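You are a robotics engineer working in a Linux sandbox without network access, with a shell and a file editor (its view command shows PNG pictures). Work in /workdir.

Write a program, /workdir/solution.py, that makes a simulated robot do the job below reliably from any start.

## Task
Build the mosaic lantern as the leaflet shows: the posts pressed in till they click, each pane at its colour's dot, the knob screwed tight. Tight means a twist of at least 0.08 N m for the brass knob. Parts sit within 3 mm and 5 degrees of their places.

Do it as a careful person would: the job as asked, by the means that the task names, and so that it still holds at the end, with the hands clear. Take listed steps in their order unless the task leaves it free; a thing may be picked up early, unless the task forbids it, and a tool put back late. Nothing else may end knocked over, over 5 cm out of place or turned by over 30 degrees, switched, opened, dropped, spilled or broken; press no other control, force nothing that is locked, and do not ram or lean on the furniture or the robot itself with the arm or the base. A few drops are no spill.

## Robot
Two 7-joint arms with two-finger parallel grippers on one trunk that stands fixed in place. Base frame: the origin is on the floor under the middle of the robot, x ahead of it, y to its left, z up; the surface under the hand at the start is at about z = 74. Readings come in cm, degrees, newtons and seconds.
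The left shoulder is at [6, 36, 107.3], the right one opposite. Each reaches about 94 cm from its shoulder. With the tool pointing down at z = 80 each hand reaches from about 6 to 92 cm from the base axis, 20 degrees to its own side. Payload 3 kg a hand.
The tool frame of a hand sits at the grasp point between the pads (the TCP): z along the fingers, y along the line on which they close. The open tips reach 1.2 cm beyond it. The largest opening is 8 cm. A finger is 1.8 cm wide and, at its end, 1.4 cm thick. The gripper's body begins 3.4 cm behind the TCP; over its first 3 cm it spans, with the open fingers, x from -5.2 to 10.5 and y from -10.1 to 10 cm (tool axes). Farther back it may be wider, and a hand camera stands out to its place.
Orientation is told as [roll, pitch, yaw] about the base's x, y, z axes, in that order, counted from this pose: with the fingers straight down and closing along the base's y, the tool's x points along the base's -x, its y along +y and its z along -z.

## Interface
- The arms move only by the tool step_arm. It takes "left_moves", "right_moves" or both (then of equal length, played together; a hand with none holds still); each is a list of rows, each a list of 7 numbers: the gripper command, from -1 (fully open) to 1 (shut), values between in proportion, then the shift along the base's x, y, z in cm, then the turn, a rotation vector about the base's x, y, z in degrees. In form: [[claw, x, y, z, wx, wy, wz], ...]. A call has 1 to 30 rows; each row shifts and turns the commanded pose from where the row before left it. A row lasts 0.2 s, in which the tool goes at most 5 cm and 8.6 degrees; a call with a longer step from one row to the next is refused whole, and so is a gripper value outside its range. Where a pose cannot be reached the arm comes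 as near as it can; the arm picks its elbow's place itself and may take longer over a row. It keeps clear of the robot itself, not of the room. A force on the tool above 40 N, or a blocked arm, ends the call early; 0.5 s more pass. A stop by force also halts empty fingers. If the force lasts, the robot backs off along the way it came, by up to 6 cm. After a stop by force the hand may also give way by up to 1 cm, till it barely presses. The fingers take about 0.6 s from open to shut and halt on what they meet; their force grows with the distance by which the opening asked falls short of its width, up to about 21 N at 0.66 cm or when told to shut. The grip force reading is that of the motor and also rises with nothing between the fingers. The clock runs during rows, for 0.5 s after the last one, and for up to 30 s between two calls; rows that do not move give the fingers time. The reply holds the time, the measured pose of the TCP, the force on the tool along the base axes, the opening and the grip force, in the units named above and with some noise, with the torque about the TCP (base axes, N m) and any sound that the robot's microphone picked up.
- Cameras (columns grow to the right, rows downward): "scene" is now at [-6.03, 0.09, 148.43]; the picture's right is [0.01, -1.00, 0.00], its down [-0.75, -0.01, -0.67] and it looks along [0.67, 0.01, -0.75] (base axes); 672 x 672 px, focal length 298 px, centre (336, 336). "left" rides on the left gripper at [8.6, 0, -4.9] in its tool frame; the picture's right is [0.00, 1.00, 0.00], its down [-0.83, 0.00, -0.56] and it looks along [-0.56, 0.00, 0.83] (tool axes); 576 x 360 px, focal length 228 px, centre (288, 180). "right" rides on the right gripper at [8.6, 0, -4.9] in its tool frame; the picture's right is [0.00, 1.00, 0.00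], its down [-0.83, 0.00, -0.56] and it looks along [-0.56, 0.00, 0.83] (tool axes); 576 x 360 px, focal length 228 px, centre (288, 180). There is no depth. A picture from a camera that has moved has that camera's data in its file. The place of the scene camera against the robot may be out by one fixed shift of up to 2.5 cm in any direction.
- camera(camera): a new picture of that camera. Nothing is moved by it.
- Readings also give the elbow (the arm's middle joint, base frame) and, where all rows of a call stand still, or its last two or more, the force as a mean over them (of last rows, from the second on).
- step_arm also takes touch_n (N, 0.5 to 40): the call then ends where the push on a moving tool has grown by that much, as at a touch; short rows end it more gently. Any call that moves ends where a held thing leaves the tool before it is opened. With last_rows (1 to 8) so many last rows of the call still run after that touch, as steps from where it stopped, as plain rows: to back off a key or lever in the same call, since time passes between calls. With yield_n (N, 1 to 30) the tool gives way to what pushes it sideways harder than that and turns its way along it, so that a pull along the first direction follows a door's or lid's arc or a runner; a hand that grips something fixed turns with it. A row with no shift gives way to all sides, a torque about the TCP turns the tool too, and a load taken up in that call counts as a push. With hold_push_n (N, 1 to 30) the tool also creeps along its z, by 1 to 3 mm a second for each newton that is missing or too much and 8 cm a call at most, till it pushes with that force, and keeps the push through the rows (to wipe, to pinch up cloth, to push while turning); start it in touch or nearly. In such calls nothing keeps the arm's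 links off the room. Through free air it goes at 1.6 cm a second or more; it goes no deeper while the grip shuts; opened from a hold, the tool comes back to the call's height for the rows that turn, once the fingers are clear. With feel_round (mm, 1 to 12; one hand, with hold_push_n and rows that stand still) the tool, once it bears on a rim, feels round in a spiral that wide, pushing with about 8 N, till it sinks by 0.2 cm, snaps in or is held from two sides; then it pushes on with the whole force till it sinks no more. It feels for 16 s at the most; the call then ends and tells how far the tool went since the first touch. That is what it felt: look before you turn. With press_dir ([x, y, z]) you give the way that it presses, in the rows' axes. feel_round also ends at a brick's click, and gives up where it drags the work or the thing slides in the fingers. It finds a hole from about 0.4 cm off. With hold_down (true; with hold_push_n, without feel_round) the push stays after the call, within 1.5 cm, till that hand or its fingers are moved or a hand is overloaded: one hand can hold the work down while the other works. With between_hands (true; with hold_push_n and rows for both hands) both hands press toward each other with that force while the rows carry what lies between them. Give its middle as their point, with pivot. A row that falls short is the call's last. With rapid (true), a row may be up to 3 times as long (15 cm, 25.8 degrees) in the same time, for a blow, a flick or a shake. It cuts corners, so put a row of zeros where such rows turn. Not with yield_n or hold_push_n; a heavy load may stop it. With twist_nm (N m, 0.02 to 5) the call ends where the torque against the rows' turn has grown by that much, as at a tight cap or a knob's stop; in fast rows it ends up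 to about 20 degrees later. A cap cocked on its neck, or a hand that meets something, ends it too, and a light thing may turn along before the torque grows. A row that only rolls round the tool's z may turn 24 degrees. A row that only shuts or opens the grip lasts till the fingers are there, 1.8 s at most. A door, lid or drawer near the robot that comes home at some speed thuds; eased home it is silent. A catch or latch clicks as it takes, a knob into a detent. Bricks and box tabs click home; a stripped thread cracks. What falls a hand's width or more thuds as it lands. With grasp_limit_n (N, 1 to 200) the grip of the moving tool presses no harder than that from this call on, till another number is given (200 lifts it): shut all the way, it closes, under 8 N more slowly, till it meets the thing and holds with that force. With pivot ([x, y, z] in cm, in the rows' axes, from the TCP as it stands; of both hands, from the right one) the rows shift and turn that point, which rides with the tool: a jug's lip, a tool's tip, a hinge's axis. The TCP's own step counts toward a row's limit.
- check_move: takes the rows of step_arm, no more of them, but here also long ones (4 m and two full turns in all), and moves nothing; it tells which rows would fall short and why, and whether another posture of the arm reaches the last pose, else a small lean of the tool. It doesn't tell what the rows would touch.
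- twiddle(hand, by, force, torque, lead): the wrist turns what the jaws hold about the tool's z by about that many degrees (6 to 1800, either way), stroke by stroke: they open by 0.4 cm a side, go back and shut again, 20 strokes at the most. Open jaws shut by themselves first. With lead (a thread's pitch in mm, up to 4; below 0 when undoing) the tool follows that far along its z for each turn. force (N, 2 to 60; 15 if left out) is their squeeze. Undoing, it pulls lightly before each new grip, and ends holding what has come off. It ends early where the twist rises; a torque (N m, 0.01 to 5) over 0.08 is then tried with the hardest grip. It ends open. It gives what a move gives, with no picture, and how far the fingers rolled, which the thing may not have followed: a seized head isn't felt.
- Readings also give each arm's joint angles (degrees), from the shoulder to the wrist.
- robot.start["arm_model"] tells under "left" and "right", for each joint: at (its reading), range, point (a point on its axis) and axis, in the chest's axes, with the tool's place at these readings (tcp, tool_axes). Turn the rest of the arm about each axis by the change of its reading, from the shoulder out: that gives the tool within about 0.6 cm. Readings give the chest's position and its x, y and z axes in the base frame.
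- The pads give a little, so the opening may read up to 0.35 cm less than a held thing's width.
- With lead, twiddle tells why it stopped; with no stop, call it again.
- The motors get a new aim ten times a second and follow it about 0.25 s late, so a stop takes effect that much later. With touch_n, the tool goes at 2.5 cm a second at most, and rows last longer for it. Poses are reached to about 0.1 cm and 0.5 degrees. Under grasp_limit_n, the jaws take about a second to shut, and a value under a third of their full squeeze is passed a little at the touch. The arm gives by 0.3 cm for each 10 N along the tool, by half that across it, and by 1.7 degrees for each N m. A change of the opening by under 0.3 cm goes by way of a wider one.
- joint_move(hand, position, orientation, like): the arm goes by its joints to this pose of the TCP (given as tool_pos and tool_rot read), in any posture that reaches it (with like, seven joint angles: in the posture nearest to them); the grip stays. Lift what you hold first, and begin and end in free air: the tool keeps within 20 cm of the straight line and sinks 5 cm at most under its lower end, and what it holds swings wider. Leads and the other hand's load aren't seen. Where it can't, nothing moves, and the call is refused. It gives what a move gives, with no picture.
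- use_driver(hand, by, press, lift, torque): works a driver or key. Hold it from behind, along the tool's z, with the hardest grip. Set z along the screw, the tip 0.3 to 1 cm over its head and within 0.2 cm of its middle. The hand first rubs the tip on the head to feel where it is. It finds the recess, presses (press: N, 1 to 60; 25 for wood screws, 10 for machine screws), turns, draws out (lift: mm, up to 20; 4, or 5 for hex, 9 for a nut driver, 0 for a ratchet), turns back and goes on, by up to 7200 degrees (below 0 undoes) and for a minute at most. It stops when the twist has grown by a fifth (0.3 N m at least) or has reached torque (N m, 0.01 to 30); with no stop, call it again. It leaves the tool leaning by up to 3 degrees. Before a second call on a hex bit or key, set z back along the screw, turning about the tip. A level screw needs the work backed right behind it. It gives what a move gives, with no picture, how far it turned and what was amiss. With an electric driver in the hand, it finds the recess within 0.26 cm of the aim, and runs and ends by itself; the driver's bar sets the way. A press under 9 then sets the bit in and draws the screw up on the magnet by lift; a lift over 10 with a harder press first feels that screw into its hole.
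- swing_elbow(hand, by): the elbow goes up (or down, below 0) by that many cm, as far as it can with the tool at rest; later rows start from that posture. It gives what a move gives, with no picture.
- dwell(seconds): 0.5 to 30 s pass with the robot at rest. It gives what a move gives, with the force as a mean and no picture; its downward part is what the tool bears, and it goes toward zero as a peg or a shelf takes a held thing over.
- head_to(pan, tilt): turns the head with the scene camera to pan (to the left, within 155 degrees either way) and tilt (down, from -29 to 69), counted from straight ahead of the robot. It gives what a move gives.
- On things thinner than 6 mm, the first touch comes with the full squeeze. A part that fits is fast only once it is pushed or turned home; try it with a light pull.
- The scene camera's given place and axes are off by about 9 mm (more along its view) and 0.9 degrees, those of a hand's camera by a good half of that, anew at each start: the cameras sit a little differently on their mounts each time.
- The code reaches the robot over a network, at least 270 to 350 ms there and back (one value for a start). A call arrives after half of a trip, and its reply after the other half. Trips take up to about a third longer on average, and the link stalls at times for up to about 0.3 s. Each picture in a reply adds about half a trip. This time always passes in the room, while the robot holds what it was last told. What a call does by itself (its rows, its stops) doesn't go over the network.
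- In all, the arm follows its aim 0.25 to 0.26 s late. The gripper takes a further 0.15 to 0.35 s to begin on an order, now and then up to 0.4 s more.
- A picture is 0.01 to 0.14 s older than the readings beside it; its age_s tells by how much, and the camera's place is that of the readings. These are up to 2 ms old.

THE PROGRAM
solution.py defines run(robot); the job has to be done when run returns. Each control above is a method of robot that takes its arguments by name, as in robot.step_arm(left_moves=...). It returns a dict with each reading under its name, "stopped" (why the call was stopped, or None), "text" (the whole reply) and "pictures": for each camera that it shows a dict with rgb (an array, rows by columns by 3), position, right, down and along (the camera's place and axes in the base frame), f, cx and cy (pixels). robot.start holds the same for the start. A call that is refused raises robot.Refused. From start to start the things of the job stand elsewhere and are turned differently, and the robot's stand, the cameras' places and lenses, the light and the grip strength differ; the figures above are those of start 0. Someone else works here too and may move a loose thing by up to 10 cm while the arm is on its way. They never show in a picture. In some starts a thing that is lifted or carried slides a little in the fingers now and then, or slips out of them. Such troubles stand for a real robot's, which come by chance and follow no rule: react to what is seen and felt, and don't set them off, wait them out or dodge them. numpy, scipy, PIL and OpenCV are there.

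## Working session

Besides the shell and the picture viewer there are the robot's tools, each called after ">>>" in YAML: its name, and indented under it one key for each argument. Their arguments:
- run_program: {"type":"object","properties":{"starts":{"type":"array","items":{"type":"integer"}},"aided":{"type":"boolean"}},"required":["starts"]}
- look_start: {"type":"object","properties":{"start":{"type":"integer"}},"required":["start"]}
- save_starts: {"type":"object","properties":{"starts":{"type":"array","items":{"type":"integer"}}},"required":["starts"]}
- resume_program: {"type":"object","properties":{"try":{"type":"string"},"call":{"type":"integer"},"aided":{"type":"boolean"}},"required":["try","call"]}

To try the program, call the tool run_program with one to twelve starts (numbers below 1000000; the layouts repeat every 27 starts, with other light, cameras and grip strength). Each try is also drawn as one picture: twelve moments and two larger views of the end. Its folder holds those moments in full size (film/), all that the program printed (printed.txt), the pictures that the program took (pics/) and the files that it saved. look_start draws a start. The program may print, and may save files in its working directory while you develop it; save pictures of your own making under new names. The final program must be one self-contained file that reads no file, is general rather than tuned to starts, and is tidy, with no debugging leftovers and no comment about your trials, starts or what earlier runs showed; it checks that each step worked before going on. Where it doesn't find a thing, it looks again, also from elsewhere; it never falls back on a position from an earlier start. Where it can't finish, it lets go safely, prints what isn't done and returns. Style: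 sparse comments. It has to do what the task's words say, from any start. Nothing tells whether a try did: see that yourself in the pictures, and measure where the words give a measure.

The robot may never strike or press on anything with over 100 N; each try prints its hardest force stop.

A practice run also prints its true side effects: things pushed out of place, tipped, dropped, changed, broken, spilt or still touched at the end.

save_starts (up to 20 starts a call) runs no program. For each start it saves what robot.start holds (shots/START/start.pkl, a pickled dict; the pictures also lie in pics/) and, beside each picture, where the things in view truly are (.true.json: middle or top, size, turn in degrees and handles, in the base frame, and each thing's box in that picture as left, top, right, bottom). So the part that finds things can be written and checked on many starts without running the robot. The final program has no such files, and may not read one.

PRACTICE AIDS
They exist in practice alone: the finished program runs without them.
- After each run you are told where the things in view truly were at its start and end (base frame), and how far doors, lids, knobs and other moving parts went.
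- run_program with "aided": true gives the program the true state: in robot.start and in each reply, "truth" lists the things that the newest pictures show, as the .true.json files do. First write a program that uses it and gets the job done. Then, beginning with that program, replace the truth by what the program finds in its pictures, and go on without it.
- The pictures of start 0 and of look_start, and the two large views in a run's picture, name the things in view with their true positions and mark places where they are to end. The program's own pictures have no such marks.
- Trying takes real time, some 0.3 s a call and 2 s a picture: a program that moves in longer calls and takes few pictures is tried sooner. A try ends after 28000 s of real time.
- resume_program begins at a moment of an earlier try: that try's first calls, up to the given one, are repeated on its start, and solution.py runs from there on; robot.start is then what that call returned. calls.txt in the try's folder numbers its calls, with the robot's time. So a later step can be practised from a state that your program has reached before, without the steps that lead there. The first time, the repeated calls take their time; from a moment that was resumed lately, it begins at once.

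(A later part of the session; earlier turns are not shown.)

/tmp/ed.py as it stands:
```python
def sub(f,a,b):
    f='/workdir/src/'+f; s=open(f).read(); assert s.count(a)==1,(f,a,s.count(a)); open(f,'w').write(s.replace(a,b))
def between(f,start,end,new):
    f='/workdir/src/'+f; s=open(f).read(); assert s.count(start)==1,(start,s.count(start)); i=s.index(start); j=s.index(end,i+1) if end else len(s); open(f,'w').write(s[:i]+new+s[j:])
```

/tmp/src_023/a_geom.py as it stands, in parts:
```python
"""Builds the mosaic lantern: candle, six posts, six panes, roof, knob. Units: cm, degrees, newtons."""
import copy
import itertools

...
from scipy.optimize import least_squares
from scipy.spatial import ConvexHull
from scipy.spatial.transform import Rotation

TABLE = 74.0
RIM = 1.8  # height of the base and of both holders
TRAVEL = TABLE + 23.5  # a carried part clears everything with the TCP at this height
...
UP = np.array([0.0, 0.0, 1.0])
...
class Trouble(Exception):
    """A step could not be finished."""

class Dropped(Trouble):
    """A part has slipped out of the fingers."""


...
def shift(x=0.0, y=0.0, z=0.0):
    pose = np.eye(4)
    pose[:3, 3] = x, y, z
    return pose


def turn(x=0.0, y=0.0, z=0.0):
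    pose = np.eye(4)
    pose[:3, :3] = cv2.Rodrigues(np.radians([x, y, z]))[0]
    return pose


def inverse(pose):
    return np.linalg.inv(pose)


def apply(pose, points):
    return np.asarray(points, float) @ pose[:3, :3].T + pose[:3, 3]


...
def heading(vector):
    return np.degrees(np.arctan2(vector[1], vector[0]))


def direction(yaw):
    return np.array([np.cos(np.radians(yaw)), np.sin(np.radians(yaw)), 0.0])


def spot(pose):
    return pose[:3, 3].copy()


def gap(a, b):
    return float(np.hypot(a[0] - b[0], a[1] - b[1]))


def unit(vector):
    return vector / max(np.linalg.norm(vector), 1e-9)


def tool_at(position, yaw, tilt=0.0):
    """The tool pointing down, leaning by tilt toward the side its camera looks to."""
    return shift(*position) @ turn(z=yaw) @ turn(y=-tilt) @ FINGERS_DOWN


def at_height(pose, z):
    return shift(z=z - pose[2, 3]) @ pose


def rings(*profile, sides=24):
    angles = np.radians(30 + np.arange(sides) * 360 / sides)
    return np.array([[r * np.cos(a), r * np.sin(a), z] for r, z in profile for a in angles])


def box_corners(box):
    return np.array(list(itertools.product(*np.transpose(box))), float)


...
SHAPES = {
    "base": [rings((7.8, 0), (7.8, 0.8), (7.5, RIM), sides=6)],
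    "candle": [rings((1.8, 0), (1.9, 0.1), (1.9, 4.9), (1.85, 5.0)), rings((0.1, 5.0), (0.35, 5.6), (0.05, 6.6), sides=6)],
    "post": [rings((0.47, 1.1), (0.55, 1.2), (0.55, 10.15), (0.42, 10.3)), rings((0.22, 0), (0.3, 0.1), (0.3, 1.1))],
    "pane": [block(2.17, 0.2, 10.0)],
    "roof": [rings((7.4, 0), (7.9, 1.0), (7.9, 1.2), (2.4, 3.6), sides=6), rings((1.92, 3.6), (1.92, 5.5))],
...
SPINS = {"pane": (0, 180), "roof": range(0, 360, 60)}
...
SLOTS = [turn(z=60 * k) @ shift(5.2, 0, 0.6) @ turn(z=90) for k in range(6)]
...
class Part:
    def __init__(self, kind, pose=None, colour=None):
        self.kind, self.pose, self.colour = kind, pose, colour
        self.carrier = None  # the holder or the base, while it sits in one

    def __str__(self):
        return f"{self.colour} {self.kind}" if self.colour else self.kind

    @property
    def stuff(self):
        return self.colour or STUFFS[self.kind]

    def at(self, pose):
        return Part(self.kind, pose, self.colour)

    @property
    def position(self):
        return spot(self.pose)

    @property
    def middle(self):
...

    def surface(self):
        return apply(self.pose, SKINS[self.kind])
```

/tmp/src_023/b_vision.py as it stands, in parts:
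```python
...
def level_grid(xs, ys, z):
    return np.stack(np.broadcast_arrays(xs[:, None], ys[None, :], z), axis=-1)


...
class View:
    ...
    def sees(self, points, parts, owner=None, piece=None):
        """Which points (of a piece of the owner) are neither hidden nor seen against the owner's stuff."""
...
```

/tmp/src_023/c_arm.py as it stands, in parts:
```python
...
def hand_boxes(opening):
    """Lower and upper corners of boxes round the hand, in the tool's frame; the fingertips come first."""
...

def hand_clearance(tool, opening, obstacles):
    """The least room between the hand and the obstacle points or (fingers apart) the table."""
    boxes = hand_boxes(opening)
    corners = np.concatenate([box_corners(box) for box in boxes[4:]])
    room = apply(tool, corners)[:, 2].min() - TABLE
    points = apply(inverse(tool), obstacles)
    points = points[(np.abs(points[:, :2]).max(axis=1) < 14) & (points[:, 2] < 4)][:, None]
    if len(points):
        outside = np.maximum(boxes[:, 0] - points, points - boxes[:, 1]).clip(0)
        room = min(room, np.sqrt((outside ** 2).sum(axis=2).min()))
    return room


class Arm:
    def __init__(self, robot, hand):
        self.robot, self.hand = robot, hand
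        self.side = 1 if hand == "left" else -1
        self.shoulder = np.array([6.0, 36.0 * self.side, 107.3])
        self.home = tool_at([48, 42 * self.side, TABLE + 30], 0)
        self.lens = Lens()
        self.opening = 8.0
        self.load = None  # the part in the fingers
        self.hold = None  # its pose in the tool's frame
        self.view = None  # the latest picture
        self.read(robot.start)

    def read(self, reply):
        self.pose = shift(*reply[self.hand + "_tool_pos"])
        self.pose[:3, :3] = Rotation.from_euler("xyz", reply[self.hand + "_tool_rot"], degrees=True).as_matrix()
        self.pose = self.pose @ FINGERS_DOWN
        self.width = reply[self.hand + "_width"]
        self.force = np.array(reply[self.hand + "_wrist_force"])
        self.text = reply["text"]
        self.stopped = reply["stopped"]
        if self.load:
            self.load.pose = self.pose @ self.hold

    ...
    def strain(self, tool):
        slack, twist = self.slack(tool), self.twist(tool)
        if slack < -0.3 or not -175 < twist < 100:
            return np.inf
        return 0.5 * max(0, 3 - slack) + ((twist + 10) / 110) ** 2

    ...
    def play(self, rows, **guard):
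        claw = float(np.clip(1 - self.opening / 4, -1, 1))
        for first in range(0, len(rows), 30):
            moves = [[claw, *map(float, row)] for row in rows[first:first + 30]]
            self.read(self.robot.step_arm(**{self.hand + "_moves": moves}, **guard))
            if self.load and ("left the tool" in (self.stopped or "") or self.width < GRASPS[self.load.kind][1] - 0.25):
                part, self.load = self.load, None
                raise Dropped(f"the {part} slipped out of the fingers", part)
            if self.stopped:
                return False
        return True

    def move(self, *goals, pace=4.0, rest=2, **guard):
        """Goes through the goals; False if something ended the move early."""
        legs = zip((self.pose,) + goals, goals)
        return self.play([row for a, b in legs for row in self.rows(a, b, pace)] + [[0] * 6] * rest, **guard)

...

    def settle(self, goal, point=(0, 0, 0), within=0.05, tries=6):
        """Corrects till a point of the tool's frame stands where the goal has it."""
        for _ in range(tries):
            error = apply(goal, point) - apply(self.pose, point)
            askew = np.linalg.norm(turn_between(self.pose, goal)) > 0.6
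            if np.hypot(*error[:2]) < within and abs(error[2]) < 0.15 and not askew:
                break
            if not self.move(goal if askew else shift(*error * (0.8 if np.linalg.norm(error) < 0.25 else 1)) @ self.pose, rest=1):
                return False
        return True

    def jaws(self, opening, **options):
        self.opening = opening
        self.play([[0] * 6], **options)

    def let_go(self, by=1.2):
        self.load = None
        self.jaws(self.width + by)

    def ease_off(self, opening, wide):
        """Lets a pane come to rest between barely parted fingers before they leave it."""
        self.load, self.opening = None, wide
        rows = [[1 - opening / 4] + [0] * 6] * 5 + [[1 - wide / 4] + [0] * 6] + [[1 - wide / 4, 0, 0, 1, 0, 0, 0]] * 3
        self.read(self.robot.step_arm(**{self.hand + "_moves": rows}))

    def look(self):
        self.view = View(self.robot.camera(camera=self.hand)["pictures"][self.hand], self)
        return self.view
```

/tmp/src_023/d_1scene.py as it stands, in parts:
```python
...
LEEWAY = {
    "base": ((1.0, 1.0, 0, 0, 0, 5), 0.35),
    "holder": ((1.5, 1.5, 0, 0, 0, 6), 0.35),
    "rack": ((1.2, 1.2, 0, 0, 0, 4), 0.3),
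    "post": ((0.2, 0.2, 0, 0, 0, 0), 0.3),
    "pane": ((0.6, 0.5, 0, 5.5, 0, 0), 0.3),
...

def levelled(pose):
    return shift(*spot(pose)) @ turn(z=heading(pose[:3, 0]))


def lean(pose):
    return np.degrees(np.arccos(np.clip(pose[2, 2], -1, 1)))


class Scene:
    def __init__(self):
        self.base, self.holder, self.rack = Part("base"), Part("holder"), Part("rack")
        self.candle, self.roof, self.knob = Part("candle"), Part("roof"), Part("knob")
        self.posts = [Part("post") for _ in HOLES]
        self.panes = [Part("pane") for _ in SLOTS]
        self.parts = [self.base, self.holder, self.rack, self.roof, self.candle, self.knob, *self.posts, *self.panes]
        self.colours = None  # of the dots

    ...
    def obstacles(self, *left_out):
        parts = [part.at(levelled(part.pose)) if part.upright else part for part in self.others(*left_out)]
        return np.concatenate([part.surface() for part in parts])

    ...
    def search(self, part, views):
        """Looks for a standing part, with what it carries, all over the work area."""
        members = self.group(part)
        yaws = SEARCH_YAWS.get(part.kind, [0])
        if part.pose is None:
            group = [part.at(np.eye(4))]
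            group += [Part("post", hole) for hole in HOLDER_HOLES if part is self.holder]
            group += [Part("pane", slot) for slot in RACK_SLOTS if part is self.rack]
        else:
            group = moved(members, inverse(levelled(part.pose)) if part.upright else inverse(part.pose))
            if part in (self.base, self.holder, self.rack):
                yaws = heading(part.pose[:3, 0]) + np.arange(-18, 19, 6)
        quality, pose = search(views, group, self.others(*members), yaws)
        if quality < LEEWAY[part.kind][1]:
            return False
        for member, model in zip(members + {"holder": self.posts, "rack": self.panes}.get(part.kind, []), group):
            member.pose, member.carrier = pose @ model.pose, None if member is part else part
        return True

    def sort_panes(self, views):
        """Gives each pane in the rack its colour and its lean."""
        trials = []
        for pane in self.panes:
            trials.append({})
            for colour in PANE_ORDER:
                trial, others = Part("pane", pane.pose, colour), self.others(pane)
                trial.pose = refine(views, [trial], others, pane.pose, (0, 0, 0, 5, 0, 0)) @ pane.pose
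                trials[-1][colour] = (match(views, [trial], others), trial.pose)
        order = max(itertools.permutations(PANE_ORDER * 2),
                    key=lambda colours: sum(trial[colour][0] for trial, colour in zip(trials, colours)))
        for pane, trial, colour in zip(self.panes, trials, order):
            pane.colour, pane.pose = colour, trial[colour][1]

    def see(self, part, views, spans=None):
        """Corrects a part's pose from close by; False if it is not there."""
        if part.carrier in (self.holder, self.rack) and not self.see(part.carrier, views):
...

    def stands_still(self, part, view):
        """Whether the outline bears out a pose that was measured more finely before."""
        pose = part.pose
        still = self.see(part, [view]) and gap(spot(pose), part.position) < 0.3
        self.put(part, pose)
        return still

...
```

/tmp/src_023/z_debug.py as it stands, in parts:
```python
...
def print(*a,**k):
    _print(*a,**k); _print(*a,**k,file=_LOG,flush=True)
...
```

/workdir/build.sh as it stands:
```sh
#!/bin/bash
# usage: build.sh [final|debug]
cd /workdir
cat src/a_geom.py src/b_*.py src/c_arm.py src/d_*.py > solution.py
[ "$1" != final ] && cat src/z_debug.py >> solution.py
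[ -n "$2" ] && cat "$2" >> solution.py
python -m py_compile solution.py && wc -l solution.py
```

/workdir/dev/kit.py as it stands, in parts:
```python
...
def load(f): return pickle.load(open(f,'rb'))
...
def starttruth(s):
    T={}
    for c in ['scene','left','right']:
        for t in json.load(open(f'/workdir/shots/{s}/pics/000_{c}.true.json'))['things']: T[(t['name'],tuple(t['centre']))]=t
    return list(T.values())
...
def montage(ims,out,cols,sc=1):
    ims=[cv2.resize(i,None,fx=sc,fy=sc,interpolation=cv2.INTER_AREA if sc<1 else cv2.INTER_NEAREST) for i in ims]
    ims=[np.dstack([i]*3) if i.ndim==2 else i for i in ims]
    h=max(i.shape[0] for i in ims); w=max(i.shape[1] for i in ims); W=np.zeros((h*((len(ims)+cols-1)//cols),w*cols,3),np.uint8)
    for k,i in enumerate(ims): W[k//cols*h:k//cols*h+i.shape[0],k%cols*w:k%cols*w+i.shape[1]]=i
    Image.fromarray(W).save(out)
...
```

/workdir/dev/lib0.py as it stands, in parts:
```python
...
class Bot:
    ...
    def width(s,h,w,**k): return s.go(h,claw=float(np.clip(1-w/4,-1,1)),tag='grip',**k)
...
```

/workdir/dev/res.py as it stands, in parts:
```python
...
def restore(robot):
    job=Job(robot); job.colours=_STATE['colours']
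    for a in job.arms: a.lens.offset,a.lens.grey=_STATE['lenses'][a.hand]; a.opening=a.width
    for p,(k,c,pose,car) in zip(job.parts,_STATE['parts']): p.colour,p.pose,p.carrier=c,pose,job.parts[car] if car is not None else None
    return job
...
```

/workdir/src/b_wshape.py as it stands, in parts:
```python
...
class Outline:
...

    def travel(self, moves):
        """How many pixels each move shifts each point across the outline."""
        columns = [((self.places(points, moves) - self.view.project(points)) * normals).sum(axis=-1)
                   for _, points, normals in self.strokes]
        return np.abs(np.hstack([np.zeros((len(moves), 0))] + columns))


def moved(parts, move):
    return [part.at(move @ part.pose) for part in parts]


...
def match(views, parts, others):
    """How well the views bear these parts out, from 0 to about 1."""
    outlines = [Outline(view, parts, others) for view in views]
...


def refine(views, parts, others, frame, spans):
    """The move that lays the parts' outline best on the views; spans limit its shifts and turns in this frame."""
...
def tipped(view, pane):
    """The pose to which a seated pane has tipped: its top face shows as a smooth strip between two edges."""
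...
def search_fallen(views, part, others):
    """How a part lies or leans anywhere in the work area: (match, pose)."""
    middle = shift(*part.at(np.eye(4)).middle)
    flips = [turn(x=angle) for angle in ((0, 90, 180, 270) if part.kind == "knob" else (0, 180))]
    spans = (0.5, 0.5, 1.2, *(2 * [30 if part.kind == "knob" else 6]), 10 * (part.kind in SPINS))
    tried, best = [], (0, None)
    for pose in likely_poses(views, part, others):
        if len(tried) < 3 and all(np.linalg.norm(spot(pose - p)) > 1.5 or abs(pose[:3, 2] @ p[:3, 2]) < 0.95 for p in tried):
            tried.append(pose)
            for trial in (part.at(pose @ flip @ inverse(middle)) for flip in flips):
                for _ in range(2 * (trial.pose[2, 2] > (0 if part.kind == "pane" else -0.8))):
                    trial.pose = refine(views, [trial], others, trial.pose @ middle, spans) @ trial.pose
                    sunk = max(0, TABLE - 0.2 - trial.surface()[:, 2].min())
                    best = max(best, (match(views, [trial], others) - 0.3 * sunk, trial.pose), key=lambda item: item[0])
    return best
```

```bash
cd /workdir; for f in dev/res.py dev/x_drop.py dev/t_fall.py dev/kit.py dev/ed.py dev/pv.py; do echo "== $f"; cat $f; done; ls runs | tail -40; cat /tmp/t3.py
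```

```text
== dev/res.py
# res.py pklfile test.py : solution = debug build + saved state + test
import sys,pickle,base64,subprocess
d=pickle.load(open(sys.argv[1],'rb')); d.pop('png'); d.pop('truth')
s=f'''
_STATE=_pk.loads(__import__('base64').b64decode({base64.b64encode(pickle.dumps(d))!r}))
def restore(robot):
    job=Job(robot); job.colours=_STATE['colours']
    for a in job.arms: a.lens.offset,a.lens.grey=_STATE['lenses'][a.hand]; a.opening=a.width
    for p,(k,c,pose,car) in zip(job.parts,_STATE['parts']): p.colour,p.pose,p.carrier=c,pose,job.parts[car] if car is not None else None
    return job
'''+open(sys.argv[2]).read()
open('/tmp/extra.py','w').write(s); subprocess.run(['./build.sh','debug','/tmp/extra.py'])
== dev/x_drop.py

# dev only: let go on purpose after a number of carried rows
_ARMED={}
_play0=Arm.play
def _play(self,rows,**guard):
    if self.load and self.load in _ARMED and not guard:
        k=_ARMED[self.load]
        if k<len(rows):
            del _ARMED[self.load]; print('   DROP',_now(),self.load,'row',k,'from',spot(self.pose).round(1))
            rows=list(rows[:k+5])+[[0]*6]*(k+5-len(rows)); claw=1-(self.width+1.6)/4
            moves=[[1.0 if i<k else claw,*map(float,r)] for i,r in enumerate(rows)]
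            self.robot.step_arm(**{self.hand+'_moves':moves[-30:]})
            rows=[[0]*6]*3
        else: _ARMED[self.load]-=len(rows)
    return _play0(self,rows,**guard)
Arm.play=_play
== dev/t_fall.py
exec(open('/workdir/dev/kit.py').read())
ims=[]
for run in sorted(glob.glob('runs/030_*')):
    if len(sys.argv)>1 and run[-2:] not in sys.argv[1:]: continue
    V=[vload(f) for f in sorted(glob.glob(run+'/v*overview.pkl'))[-6:]]; C=[vload(f) for f in sorted(glob.glob(run+'/v*run.pkl'))]
    V0=[vload(f) for f in sorted(glob.glob(run+'/v*overview.pkl'))[2:8]]; parts=V[-1].parts; T={tuple(t['centre']):t for v in V for t in v.d['truth']}
    for p in sorted([p for p in parts if p.pose is None],key=lambda p:['pane','post','candle','knob'].index(p.kind)):
        others=[q for q in parts if q.pose is not None]
        t0=time.time(); q,pose=search_fallen(V0[:4] if p.kind=='post' else V[:4],p,others if p.kind!='post' else [q for q in V0[0].parts if q.pose is not None]); dt=time.time()-t0
        def rep(pose):
            if pose is None: return None
            h={'candle':3.3,'knob':1.35,'post':5.15,'pane':5}[p.kind]; c=apply(pose,[0,0,h])
            ts=[t for t in T.values() if t['name']==pname(p)]; t=min(ts,key=lambda t:np.linalg.norm(c-t['centre']))
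            return f"err {(c-t['centre']).round(1)} tilt {lean(pose):.0f}/{t['tilt']}"
        s=f'{run[-2:]} {str(p):12s} q{q:.2f} {rep(pose)} {dt:.1f}s'
        if pose is not None:
            p.pose=pose; m=p.middle
            near=sorted(C,key=lambda v:gap(apply(v.tool,[-2.5,0,0]),m))[:2]; near=[v for v in near if gap(apply(v.tool,[-2.5,0,0]),m)<8]
            if near:
                q,pose=search_fallen(near+V[:2],p,others); s+=f' | q{q:.2f} {rep(pose)}'
                if pose is not None:
                    p.pose=pose
                    if lean(pose)>3: ims+=[cv2.resize(draw(v,[p],others,box=(200,150),sc=2),(400,300)) for v in near]
        print(s,flush=True)
montage(ims,'/tmp/a.png',4)
== dev/kit.py
import sys,json,pickle,glob,time,os,types
from PIL import Image, ImageDraw
for f in ('a_geom','b_vision','b_wshape','c_arm','d_1scene'):
    if os.path.exists(f'/workdir/src/{f}.py'): exec(compile(open(f'/workdir/src/{f}.py').read(),f'/workdir/src/{f}.py','exec'))
np.set_printoptions(suppress=True,linewidth=200,precision=3)
def load(f): return pickle.load(open(f,'rb'))
def mkarm(read,h):
    read=dict(read); read.setdefault('text',''); read.setdefault('stopped',None)
    return Arm(types.SimpleNamespace(start=read),h)
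def startviews(s):
    d=load(f'/workdir/shots/{s}/start.pkl'); out=[]
    for h in('left','right'):
        a=mkarm(d,h)
        if abs(a.pose[1,3])<50: out.append(View(d['pictures'][h],a))
    return out
def starttruth(s):
    T={}
    for c in ['scene','left','right']:
        for t in json.load(open(f'/workdir/shots/{s}/pics/000_{c}.true.json'))['things']: T[(t['name'],tuple(t['centre']))]=t
    return list(T.values())
def tr(T,n): return [t for t in T if n in t['name']]
def yawof(p): return heading(p[:3,0])
NAMES={'base':'lantern base','candle':'pillar candle','roof':'lantern roof','knob':'brass knob','post':'brass post','holder':'post holder','rack':'pane holder'}
def pname(p): return NAMES.get(p.kind) or f'{p.colour} mosaic pane'
def tpose(t):
    dy=90 if 'lantern' in t['name'] else 0
    return shift(t['centre'][0],t['centre'][1],t['centre'][2]-t['size'][2]/2)@turn(z=t['yaw']+dy)
def vload(f):
    d=load(f); lens=Lens(); lens.offset=d['offset']; lens.grey=d['grey']
    pic=dict(d['pic'],rgb=cv2.imdecode(d['png'],1))
    v=View(pic,types.SimpleNamespace(lens=lens,pose=d['pose'],width=d['width'],load=Part(d['parts'][d['load']][0]) if d['load'] is not None else None)); v.raw=pic['rgb']; v.d=d; v.name=f
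    v.parts=[]
    for k,c,p,s in d['parts']:
        q=Part(k,p,c); q.seat=s; v.parts.append(q)
    return v
def montage(ims,out,cols,sc=1):
    ims=[cv2.resize(i,None,fx=sc,fy=sc,interpolation=cv2.INTER_AREA if sc<1 else cv2.INTER_NEAREST) for i in ims]
    ims=[np.dstack([i]*3) if i.ndim==2 else i for i in ims]
    h=max(i.shape[0] for i in ims); w=max(i.shape[1] for i in ims); W=np.zeros((h*((len(ims)+cols-1)//cols),w*cols,3),np.uint8)
    for k,i in enumerate(ims): W[k//cols*h:k//cols*h+i.shape[0],k%cols*w:k%cols*w+i.shape[1]]=i
    Image.fromarray(W).save(out)
def draw(v,parts,others,box=None,sc=3,pad=25,img=None,gain=1.0):
    o=Outline(v,parts,others or [Part('knob',shift(0,0,0))],160); im=(v.rgb*150*gain).clip(0,255).astype(np.uint8) if img is None else np.dstack([(img*255).astype(np.uint8)]*3)
    px=np.concatenate([v.project(p) for _,p,_ in o.strokes]) if o.strokes else np.array([[288,180.]])
    c=(px.min(0)+px.max(0))/2; h=np.array(box) /2 if box else np.ptp(px,axis=0)/2+pad
    x0,y0=(c-h).astype(int); w,hh=(2*h).astype(int)
    M=np.float32([[sc,0,(-x0+.5)*sc-.5],[0,sc,(-y0+.5)*sc-.5]]); im=cv2.warpAffine(im,M,(int(w*sc),int(hh*sc)),flags=cv2.INTER_CUBIC)
    for p in px@M[:,:2].T+M[:,2]: cv2.circle(im,tuple((p*16).astype(int)),12,(255,0,0),-1,cv2.LINE_AA,4)
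    return np.ascontiguousarray(im[::-1,::-1])
== dev/ed.py
def sub(f,a,b):
    f='/workdir/src/'+f; s=open(f).read(); assert s.count(a)==1,(f,a,s.count(a)); open(f,'w').write(s.replace(a,b))
def between(f,start,end,new):
    f='/workdir/src/'+f; s=open(f).read(); assert s.count(start)==1,(start,s.count(start)); i=s.index(start); j=s.index(end,i+1) if end else len(s); open(f,'w').write(s[:i]+new+s[j:])
== dev/pv.py
import sys,pickle,cv2,numpy as np
from PIL import Image, ImageDraw
out,cols,sc=sys.argv[1],int(sys.argv[2]),float(sys.argv[3]); ims=[]
for f in sys.argv[4:]:
    im=Image.fromarray(cv2.imdecode(pickle.load(open(f,'rb'))['png'],1)).rotate(180); im=im.resize((int(im.width*sc),int(im.height*sc)),Image.LANCZOS)
    ImageDraw.Draw(im).text((3,3),f.replace('runs/',''),fill=(255,255,0)); ims.append(im)
w,h=ims[0].size; W=Image.new('RGB',(w*cols,h*((len(ims)+cols-1)//cols)))
for i,im in enumerate(ims): W.paste(im,((i%cols)*w,(i//cols)*h))
W.save(out)
018_start8
018_start9
019_start10
019_start11
020_start10
020_start11
021_start10
021_start11
022_start11
022_start12
022_start13
022_start14
022_start15
022_start16
022_start17
022_start18
023_start16
023_start17
023_start18
023_start19
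023_start20
023_start21
023_start22
023_start23
024_start20
025_start20
026_start20
027_start21
028_start21
029_start21
030_start24
030_start25
030_start26
030_start27
030_start28
030_start29
030_start30
030_start31
030_start32
030_start33

# dev only: let go on purpose after a number of carried rows
_ARMED={}
_play0=Arm.play
def _play(self,rows,**guard):
    if self.load and self.load in _ARMED and not guard:
        k=_ARMED[self.load]
        if k<len(rows):
            del _ARMED[self.load]; print('   DROP',_now(),self.load,'row',k,'from',spot(self.pose).round(1))
            rows=list(rows[:k+5])+[[0]*6]*(k+5-len(rows)); claw=1-(self.width+1.6)/4
            moves=[[1.0 if i<k else claw,*map(float,r)] for i,r in enumerate(rows)]
            self.robot.step_arm(**{self.hand+'_moves':moves[-30:]})
            rows=[[0]*6]*3
        else: _ARMED[self.load]-=len(rows)
    return _play0(self,rows,**guard)
Arm.play=_play
def run(robot):
    job=Job(robot); job.survey(); rng=np.random.default_rng(int(job.base.position[0]*1000))
    def drop(part,seat,arms,n):
        try:
            arm=job.take(part,job.base.pose@seat,arms); _ARMED[part]=int(rng.integers(0,n))
            job.inspect(arm,job.plan_release(arm,job.base.pose@seat)); arm.jaws(6); arm.load=None
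        except Dropped: pass
        except Trouble as t: print(t)
        dbg('LAST',job.parts.index(part),part.position); part.pose=None; part.carrier=None
    post=job.posts[rng.integers(6)]
    drop(post,HOLES[0],[job.left],7)
    for l in LOOKOUTS: job.overview(l)
    cols=rng.permutation(PANE_ORDER)[:2]
    for c in cols: drop([p for p in job.panes if p.colour==c][rng.integers(2)],SLOTS[0],[job.left],7)
    drop(job.knob,RECESS,[job.right],8); drop(job.candle,RECESS,job.arms,10)
    T={}
    for l in LOOKOUTS:
        for v in job.overview(l):
            for t in v.truth: T[tuple(t['centre'])]=t
    for t in T.values():
        if any(np.linalg.norm(p.middle-t['centre'])<1.5 for p in job.others()) or not any(n in t['name'] for n in('post','pane','knob','candle')): continue
        print(t['name'],t['centre'],'tilt',t['tilt'],t['foot_top_z'])
        c=np.array(t['centre']); arm=job.use(job.left if c[1]>-8 else job.right); arm.opening=8; arm.goal=c
        if c[2]<70: continue
        for roll in (-55,55):
            yaw=heading(c-arm.shoulder)+roll; tool=tool_at([c[0],c[1],TABLE+15.5],yaw)@shift(x=2.5)
            while arm.slack(tool)<1: tool=shift(*-.5*unit((c-arm.shoulder)*(1,1,0)))@tool
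            arm.move(at_height(arm.pose,max(arm.pose[2,3],TABLE+18)),at_height(tool,TABLE+18),tool); arm.look()
```

View /workdir/start0/pics/000_scene.png

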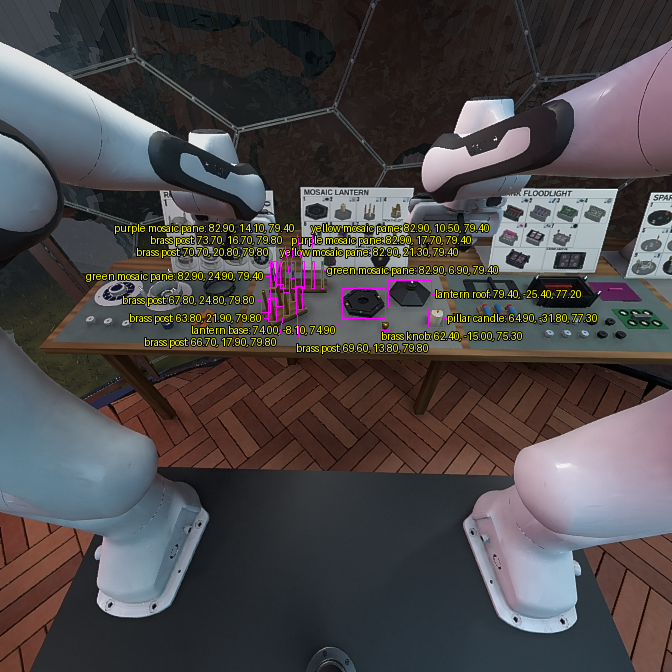

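```bash
cd /workdir; cat > /tmp/t4.py <<'EOF'
def run(robot):
    job=restore(robot); arm=job.left
    def truth():
        v=arm.look(); ts=[t for t in v.truth if t['name']=='brass post']
        t=min(ts,key=lambda t:np.linalg.norm(np.array(t['centre'])-spot(arm.pose))); print('post',t['centre'],t['tilt'],'tcp',spot(arm.pose).round(2),'w',arm.width,arm.reply['left_grasp_force'])
    c=np.array([64.6,30.2,74.55]); a=direction(111)
    arm.opening=3
    p=c+3.9*a; tool=tool_at([p[0],p[1],75.32],111-180)
    arm.travel(shift(z=5)@tool); truth()
    arm.move(tool,pace=.5,touch_n=6)
    arm.jaws(0.0,grasp_limit_n=3); arm.play([[0]*6]*4); truth()
    for z in (3,4,5):
        arm.move(shift(*(z*UP-0.6*z*a))@arm.pose,pace=.5); truth()
    for f in (2,1.5,1):
        arm.play([[0]*6]*8,grasp_limit_n=f); truth()
    arm.play([[0]*6]*8,grasp_limit_n=200); truth()
EOF
python dev/res.py runs/023_start21/v026_overview.pkl /tmp/t4.py
```

```text
1412 solution.py
```

>>> resume_program:
  try: "023_start21"
  call: 114
  aided: true

```text
start 21: the program ran to its end; ended at 261 s after 20 calls; force stops 0; side effects: wl post is still touched; picture: runs/031_start21/film.png
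truly, at the start (base frame, cm): lantern base middle [78.4, 2.7, 74.9], turned -86.0 degrees; pillar candle middle [61.0, 5.9, 77.3], turned 81.0 degrees; lantern roof middle [83.0, -14.8, 77.2], turned -90.0 degrees; yellow mosaic pane middle [85.8, 33.5, 79.4], turned 2.0 degrees; green mosaic pane middle [85.7, 37.1, 79.4], turned 2.0 degrees; purple mosaic pane middle [86.0, 29.9, 79.4], turned 2.0 degrees; yellow mosaic pane middle [86.2, 22.7, 79.4], turned 2.0 degrees; green mosaic pane middle [86.4, 19.1, 79.4], turned 2.0 degrees; purple mosaic pane middle [86.1, 26.3, 79.4], turned 2.0 degrees; brass knob middle [62.9, -25.4, 75.3], turned -107.0 degrees; brass post middle [71.9, 32.0, 79.8], turned -111.0 degrees; brass post middle [70.1, 27.3, 79.8], turned -111.0 degrees; brass post middle [68.3, 22.6, 79.8], turned -111.0 degrees; brass post middle [76.5, 30.2, 79.8], turned -111.0 degrees; brass post middle [74.8, 25.5, 79.8], turned -111.0 degrees; brass post middle [73.0, 20.8, 79.8], turned -111.0 degrees
truly, at the end (base frame, cm): lantern base middle [68.5, 3.5, 74.9], turned -87.0 degrees; pillar candle middle [68.6, 3.6, 77.9], turned 82.0 degrees; lantern roof middle [83.0, -14.8, 77.2], turned -90.0 degrees; yellow mosaic pane middle [85.8, 33.5, 79.4], turned 2.0 degrees; green mosaic pane middle [85.7, 37.1, 79.4], turned 2.0 degrees; purple mosaic pane middle [86.0, 29.9, 79.4], turned 2.0 degrees; yellow mosaic pane middle [86.2, 22.7, 79.4], turned 2.0 degrees; green mosaic pane middle [86.4, 19.1, 79.4], turned 2.0 degrees; purple mosaic pane middle [86.1, 26.3, 79.4], turned 2.0 degrees; brass knob middle [62.9, -25.4, 75.3], turned -107.0 degrees; brass post middle [71.9, 32.0, 79.8], turned -109.0 degrees; brass post middle [67.2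, 23.5, 86.5], turned 21.0 degrees; brass post middle [73.9, 0.8, 79.9], turned -147.0 degrees; brass post middle [76.5, 30.2, 79.8], turned -111.0 degrees; brass post middle [74.8, 25.5, 79.8], turned -111.0 degrees; brass post middle [73.0, 20.8, 79.8], turned -111.0 degrees
post [64.6, 30.2, 74.6] 90 tcp [63.12 34.08 80.51] w 2.95 0.1
post [64.6, 30.2, 74.5] 90 tcp [63.23 33.88 75.5 ] w 0.96 18.6
post [65.2, 28.4, 77.4] 90 tcp [63.72 32.1  78.35] w 0.96 18.2
post [66.1, 26.1, 81.4] 90 tcp [64.71 29.8  82.39] w 0.96 18.1
post [67.2, 23.5, 86.5] 90 tcp [65.74 27.24 87.47] w 0.96 18.3
post [67.2, 23.5, 86.5] 90 tcp [65.75 27.24 87.47] w 0.96 17.9
post [67.2, 23.5, 86.5] 90 tcp [65.74 27.24 87.47] w 0.96 17.6
post [67.2, 23.5, 86.5] 90 tcp [65.75 27.24 87.47] w 0.96 18.2
post [67.2, 23.5, 86.5] 90 tcp [65.75 27.24 87.46] w 0.96 39.8
```

```bash
cd /workdir; grep -h "fit_knob" runs/023_start16/log.txt | cut -c1-420 | tail -8; echo; grep -h "left the tool" runs/02[1-3]*/log.txt | cut -c1-260; echo; cat runs/02[1-3]*/printed.txt | grep STOP | cut -c1-200 | sort | uniq | head -20; echo; tail -22 runs/029_start21/log.txt | cut -c1-230
```

```text
   PIC 70 fit_knob
718.8 r fit_knob<attempt p[65.22, -1.65, 92.52] r[-0.2, -0.1, 44.2] F[-0.8, 0.4, -0.2] w2.37 j4 93.2 j7 1.3 
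721.3 r fit_knob<attempt p[65.18, -1.61, 91.96] r[-0.1, -0.1, 44.3] F[0.0, -0.7, 1.0] w2.34 j4 93.4 j7 1.4 stopped in row 8 (right hand): TOUCH
785.9 r fit_knob<attempt p[65.13, -1.6, 91.71] r[-0.4, -0.5, -65.7] F[0.4, -0.4, -0.3] w3.82 j4 94.0 j7 95.5 fingers rolled: 1010.0 strokes: 7
849.8 r fit_knob<attempt p[65.09, -1.56, 91.46] r[-0.8, 0.2, -96.8] F[0.3, 0.0, 0.6] w3.83 j4 93.8 j7 118.8 fingers rolled: 930.0 strokes: 6
886.7 r fit_knob<attempt p[65.08, -1.51, 91.42] r[0.7, 0.0, 87.1] F[-0.2, 0.4, 0.6] w3.83 j4 93.8 j7 -50.6 fingers rolled: 210.0 strokes: 4 stopped: the twist at the wrist rose to the torque asked for
888.9 r fit_knob<attempt p[65.05, -1.51, 95.44] r[0.7, 0.0, 87.1] F[-0.2, 0.6, 0.5] w5.01 j4 92.6 j7 -51.2 
   PIC 71 fit_knob

90.8 r travel<inspect<insert<fit_candle p[58.04, 2.31, 96.25] r[-0.4, -0.4, 45.0] F[-0.3, -1.1, 0.8] w0.04 j4 102.9 j7 4.0 stopped in row 7 (right hand): the held thing left the tool; the commanded pose is now the measured one
90.3 r travel<inspect<insert<fit_candle p[56.16, 4.67, 97.54] r[-0.1, 0.4, 44.7] F[1.6, -1.6, 0.3] w0.02 j4 101.7 j7 6.3 stopped in row 8 (right hand): the held thing left the tool; the commanded pose is now the measured one
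93.2 l travel<views_from<inspect<insert p[63.03, 5.38, 97.96] r[-0.1, -9.8, -33.7] F[0.4, 0.2, -0.2] w0.0 j4 110.9 j7 5.8 heard: thud stopped in row 10 (left hand): the held thing left the tool; the commanded pose is now the measured one
219.6 l travel<views_from<inspect<insert p[69.74, 24.04, 97.8] r[0.0, 0.0, -21.8] F[0.0, -1.6, 0.3] w0.0 j4 101.7 j7 -3.0 stopped in row 8 (left hand): the held thing left the tool; the commanded pose is now the measured one

!!STOP 219.6 travel<views_from<inspect<insert stopped in row 8 (left hand): the held thing left the tool; the commanded pose is now the measured one
!!STOP 90.3 travel<inspect<insert<fit_candle stopped in row 8 (right hand): the held thing left the tool; the commanded pose is now the measured one
!!STOP 90.8 travel<inspect<insert<fit_candle stopped in row 7 (right hand): the held thing left the tool; the commanded pose is now the measured one
!!STOP 93.2 travel<views_from<inspect<insert stopped in row 10 (left hand): the held thing left the tool; the commanded pose is now the measured one

281.9 r  p[59.93, -6.03, 98.03] r[-40.5, -89.7, 140.3] F[0.2, 0.0, -0.5] M[0.36, -0.08, -0.24] T[0.01, -0.03, 0.0] w0.96 j4 117.5 j7 -118.6 
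0.2337193051295315 [-53.1, 75.0, 76.4, 117.5, 29.3, 42.0, -118.6] [31.09, -55.74, 113.44] None
taker 47.53257221850953 8.950172739671004
286.1 l travel p[59.85, -5.23, 110.85] r[-0.1, 0.1, 9.9] F[0.4, 0.2, -0.1] M[0.24, -0.84, -0.06] T[-0.01, 0.02, 0.01] w2.37 j4 81.4 j7 58.7 
   PIC 4 run
289.8 l  p[59.84, -5.44, 106.85] r[0.0, 0.0, 9.8] F[1.2, 0.6, 1.6] M T[0.04, -0.03, -0.05] w2.37 j4 85.6 j7 59.5 stopped in row 8 (left hand): TOUCH
stopped in row 8 (left hand): the force on the tool changed by as much as was asked; the commanded pose now lies on the row's line, as far along as the tool got [ 0.05 -0.12  2.81]
   PIC 5 run
   PIC 6 run
292.8 l settle p[59.93, -5.2, 105.56] r[0.2, -0.6, 10.0] F[-0.2, 5.1, 26.0] M T[0.38, 0.06, -0.02] w2.47 j4 87.4 j7 59.9 
294.1 l settle p[59.81, -5.15, 104.15] r[0.2, -0.3, 10.2] F[1.5, 7.1, 27.0] M T[0.42, 0.03, 0.0] w2.48 j4 88.9 j7 60.3 
295.4 l settle p[59.8, -5.27, 104.09] r[0.2, -0.3, 10.2] F[1.4, 8.9, 28.0] M T[0.44, 0.04, -0.05] w2.51 j4 88.7 j7 60.4 
296.8 l settle p[59.8, -5.28, 104.09] r[0.2, -0.3, 10.2] F[1.2, 9.2, 27.6] M T[0.43, 0.02, -0.02] w2.51 j4 88.7 j7 60.4 
298.2 l jaws p[59.72, -5.6, 103.86] r[-0.4, 0.1, 10.2] F[1.4, 3.1, 21.3] M[2.0, 4.83, 23.47] T[0.08, -0.04, -0.04] w0.01 j4 88.9 j7 60.4 
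0.01 [ 1.4  3.1 21.3]
299.7 r jaws<let_go p[59.94, -6.06, 97.84] r[-22.5, -89.6, 122.2] F[0.8, 0.6, -0.6] M[-0.63, -0.88, -10.19] T[-0.01, 0.01, 0.0] w2.16 j4 117.5 j7 -118.6 heard: thud
301.4 r  p[61.32, -13.85, 97.76] r[-18.4, -89.6, 118.1] F[0.7, -0.3, -0.4] M[-0.23, -0.53, 0.2] T[0.02, 0.02, 0.0] w2.16 j4 116.1 j7 -117.0 
None
305.1 r  p[61.15, -31.95, 97.97] r[0.0, 0.2, 99.9] F[-0.4, -0.3, 0.4] M[-0.2, -0.68, 0.29] T[0.03, 0.03, 0.01] w2.16 j4 123.5 j7 -84.6 
None [-53.7, 13.8, 59.5, 123.5, -15.8, 50.4, -84.6]
308.9 r travel<use p[48.24, -41.88, 103.79] r[0.2, -0.3, 0.1] F[-0.1, 0.5, 0.1] M[-0.58, -0.32, 0.05] T[0.04, 0.01, 0.02] w2.16 j4 142.8 j7 -28.8 
311.3 l travel<views_from<inspect<insert p[68.54, -0.79, 96.49] r[0.0, 0.8, -26.3] F[-1.1, 0.8, 0.2] M[0.64, 0.25, -0.1] T[-0.01, 0.03, -0.01] w0.01 j4 77.2 j7 19.2 
```

```bash
cd /workdir; cp -r src /tmp/src_030; cat > /tmp/e1.py <<'PYEOF'
exec(open('/workdir/dev/ed.py').read())
sub('a_geom.py','''class Dropped(Trouble):
    """A part has slipped out of the fingers."""
''','''class Lost(Trouble):
    """A part is not where it should be."""

    def __init__(self, part, how):
        super().__init__(f"the {part} {how}")
        self.part = part
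''')
sub('a_geom.py','from scipy.spatial import ConvexHull\n','from scipy.spatial import ConvexHull, cKDTree\n')
sub('a_geom.py','''def rings(''','''def levelled(pose):
    return shift(*spot(pose)) @ turn(z=heading(pose[:3, 0]))


def lean(pose):
    return np.degrees(np.arccos(np.clip(pose[2, 2], -1, 1)))


def righting(axis, point):
    """The least turn about the point that makes this axis vertical."""
    hinge = np.cross(axis, UP * np.sign(axis[2]))
    return shift(*point) @ turn(*unit(hinge) * np.degrees(np.arcsin(min(1, np.linalg.norm(hinge))))) @ shift(*-point)


def rings(''')
sub('a_geom.py','''        self.carrier = None  # the holder or the base, while it sits in one
''','''        self.carrier = None  # the holder or the base, while it sits in one
        self.origin = None  # the holder that it came in, and its seat there
        self.fallen = False
''')
sub('a_geom.py','''    def surface(self):''','''    @property
    def lowest(self):
        return min(apply(self.pose, piece)[:, 2].min() for piece in SHAPES[self.kind])

    def surface(self):''')
sub('b_wshape.py','''sunk = max(0, TABLE - 0.2 - trial.surface()[:, 2].min())''','''sunk = max(0, TABLE - 0.2 - trial.lowest)''')

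# ---- arm
between('c_arm.py','def hand_clearance','class Arm:','''def hand_corners(tool, opening, boxes=slice(None)):
    return apply(tool, np.concatenate([box_corners(box) for box in hand_boxes(opening)[boxes]]))


def hand_clearance(tool, opening, obstacles):
    """The least room between the hand and the obstacle points or (fingers apart) the table."""
    boxes = hand_boxes(opening)
    room = hand_corners(tool, opening, slice(4, None))[:, 2].min() - TABLE
    points = apply(inverse(tool), obstacles)
    points = points[(np.abs(points[:, :2]).max(axis=1) < 14) & (points[:, 2] < 4)][:, None]
    if len(points):
        outside = np.maximum(boxes[:, 0] - points, points - boxes[:, 1]).clip(0)
        room = min(room, np.sqrt((outside ** 2).sum(axis=2).min()))
    return room


''')
sub('c_arm.py','''        self.view = None  # the latest picture
''','''        self.view = None  # the latest picture
        self.clicked = False
        self.posture = robot.start[hand + "_joint angles"]
''')
sub('c_arm.py','''        self.force = np.array(reply[self.hand + "_wrist_force"])
        self.text = reply["text"]
        self.stopped = reply["stopped"]
''','''        self.clicked |= "snap" in reply["text"]
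        self.stopped = reply["stopped"] or ""
''')
sub('c_arm.py','''        if slack < -0.3 or not -175 < twist < 100:
''','''        outward = tool[:3, 2] @ direction(heading(spot(tool) - self.shoulder))
        if slack < -0.3 or not -175 < twist < 100 or outward > 0.65:
''')
between('c_arm.py','            if self.load and ("left the tool"','    def move(self','''            self.check_load()
            if self.stopped and not guard:
                raise Trouble(f"the {self.hand} arm was stopped on its way")
            if self.stopped:
                return False
        return True

    def check_load(self):
        if self.load and ("left the tool" in self.stopped or self.width < self.gripped - 0.25):
            part, self.load = self.load, None
            raise Lost(part, "slipped out of the fingers")

''')
sub('c_arm.py','''        self.hold = None  # its pose in the tool's frame
''','''        self.hold = None  # its pose in the tool's frame
        self.gripped = None  # its width between the pads
''')
between('c_arm.py','    def travel(self','    def settle(','''    def travel(self, goal, **options):
        """Up, across above everything on the table, and down."""
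        height = max(TRAVEL, min(self.pose[2, 3], goal[2, 3]))
        over = [at_height(p, height) for p in (self.pose, goal) if p[2, 3] < height - 0.3]
        self.move(*over, goal, pace=3.0 if self.load else 4.5, **options)

    def withdraw(self, by):
        """Draws the empty hand back from a sideways pose and brings the arm to its usual posture."""
        self.move(self.pose @ shift(z=-by), pace=1.5, rest=0)
        self.travel(tool_at(spot(at_height(self.pose, self.home[2, 3])), heading(self.pose[:3, 1]) - 90), rest=0)
        self.travel(self.home)
        with contextlib.suppress(self.robot.Refused):
            self.read(self.robot.joint_move(hand=self.hand, position=spot(self.home).tolist(), orientation=[0, 0, 0],
                                            like=self.posture))

''')
sub('c_arm.py','''            if not self.move(goal if askew else shift(*error * (0.8 if np.linalg.norm(error) < 0.25 else 1)) @ self.pose, rest=1):
                return False
        return True

    def jaws(self, opening, **options):
        self.opening = opening
        self.play([[0] * 6], **options)
''','''            self.move(goal if askew else shift(*error * (0.8 if np.linalg.norm(error) < 0.25 else 1)) @ self.pose, rest=1)

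    def jaws(self, opening):
        self.opening = opening
        self.play([[0] * 6])

    def grip(self, part, width):
        """Shuts the fingers; False, with them open again, if they do not meet something of this width."""
        opening = self.opening
        self.jaws(0.0)
        if abs(self.width - width) > 0.3:
            self.jaws(opening)
            return False
        self.load, self.hold, self.gripped = part, inverse(self.pose) @ part.pose, width
        return True

    def weigh(self):
        reply = self.robot.dwell(seconds=1.0)
        self.read(reply)
        self.check_load()
        return -reply[self.hand + "_mean force"][2]
''')
sub('c_arm.py','''    def look(self):''','''    def screw(self, by):
        """Turns the knob between the fingers till it is tight; gives how far the fingers rolled."""
        reply = self.robot.twiddle(hand=self.hand, by=by, force=15, torque=0.14, lead=float(np.sign(by)))
        self.read(reply)
        self.opening = max(self.width, 3.8)
        return abs(reply["fingers rolled"])

    def look(self):''')
sub('a_geom.py','import copy\n','import contextlib\nimport copy\n')

# ---- scene
between('d_1scene.py','def levelled(pose)','class Scene:','''def squared(part):
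    """The measured pose of a fallen part, made exact where it nearly stands or lies on a level floor."""
    pose, axis, middle = part.pose, part.pose[:3, 2], part.middle
    if lean(pose) < (28 if part.kind == "knob" else 5):
        pose = righting(axis, middle) @ pose
    elif part.kind == "pane" and abs(pose[2, 1]) > 0.997:
        pose = righting(pose[:3, 1], middle) @ pose
    elif part.kind not in SPINS:
        pose = turn(z=heading(axis)) @ turn(y=90 if abs(lean(pose) - 90) < 3 else lean(pose))
        pose = shift(*middle - part.at(pose).middle) @ pose
    rise = min((floor - part.at(pose).lowest for floor in (TABLE, TABLE + RIM)), key=abs)
    return shift(z=rise * (abs(rise) < 0.4)) @ pose


''')
sub('d_1scene.py','''        parts = [part.at(levelled(part.pose)) if part.upright else part for part in self.others(*left_out)]
''','''        parts = [part.at(levelled(part.pose)) if part.carrier else part for part in self.others(*left_out)]
''')
sub('d_1scene.py','''            group = moved(members, inverse(levelled(part.pose)) if part.upright else inverse(part.pose))
''','''            group = moved(members, inverse(levelled(part.pose)))
''')
sub('d_1scene.py','''            member.pose, member.carrier = pose @ model.pose, None if member is part else part
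        return True
''','''            member.pose, member.carrier = pose @ model.pose, None if member is part else part
            if member.origin is None and member.carrier in (self.holder, self.rack):
                member.origin = (part, model.pose)
        return True

    def search_fallen(self, part, views):
        """Takes the likeliest pose for a fallen part; gives how well the views bear it out."""
        others = self.others(part)
        quality, pose = search_fallen(views, part, others)
        if part.origin:
            seated = part.at(part.origin[0].pose @ part.origin[1])
            seated.pose = refine(views, [seated], others, seated.pose, LEEWAY[part.kind][0]) @ seated.pose
            if match(views, [seated], others) > max(0.4, quality - 0.08):
                part.pose, part.carrier = seated.pose, part.origin[0]
                return 1.0
        if quality > 0.2:
            part.pose = squared(part.at(pose))
        return quality
''')
sub('d_1scene.py','''    def stands_still(''','''    def see_tipped(self, pane, view):
        """Measures how far a pane in the base leans; False if this view does not show it well."""
        pane.pose = min((self.base.pose @ slot for slot in SLOTS), key=lambda p: gap(spot(p), pane.position))
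        trial, others = pane.at(tipped(view, pane)), self.others(pane)
        seen = view.sees(apply(trial.pose, level_grid(np.array([-1.5, 1.5]), np.array([-0.5, 0.5]), 10.2).reshape(-1, 3)), [])
        if not seen.all() or match([view], [trial], others) < 0.25:
            return False
        pane.pose = trial.pose
        return True

    def stands_still(''')
PYEOF
python /tmp/e1.py; grep -n "Refused\|fingers rolled" -r runs/023_start16/calls.txt | head -3; tail -5 runs/023_start16/calls.txt | cut -c1-300
```

```text
355 894.1 s step_arm
356 894.5 s camera
357 895.7 s step_arm
358 898.3 s step_arm
359 898.7 s camera
```

```bash
cd /workdir; cat > /tmp/l.py <<'EOF'
exec(open('/workdir/dev/kit.py').read())
ims=[]
for s in (0,21,5,13):
    d=load(f'shots/{s}/start.pkl'); T=starttruth(s); p=d['pictures']['scene']; im=p['rgb'].copy()
    pane=np.array([t['centre'] for t in T if 'pane' in t['name'] and 'holder' not in t['name']]); rx=pane[:,0].mean()
    R=np.array([p['right'],p['down'],p['along']])
    def pr(q):
        l=R@(np.array(q)-p['position']); return (l[:2]/l[2]*p['f']+[p['cx'],p['cy']]-(250,160))*3
    im=cv2.resize(im[160:340,250:450],None,fx=3,fy=3,interpolation=cv2.INTER_CUBIC)
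    for z in (0,10,20,30):
        for y in (-20,-10,0,10,20): cv2.circle(im,tuple(pr((rx+7.5+.15*z,y,74+z)).astype(int)),2,(255,0,0),-1)
    ims.append(im); print(s,rx)
montage(ims,'/tmp/a.png',2)
EOF
python /tmp/l.py
```

```text
0 82.89999999999999
21 86.03333333333335
5 82.89999999999999
13 82.89999999999999
```

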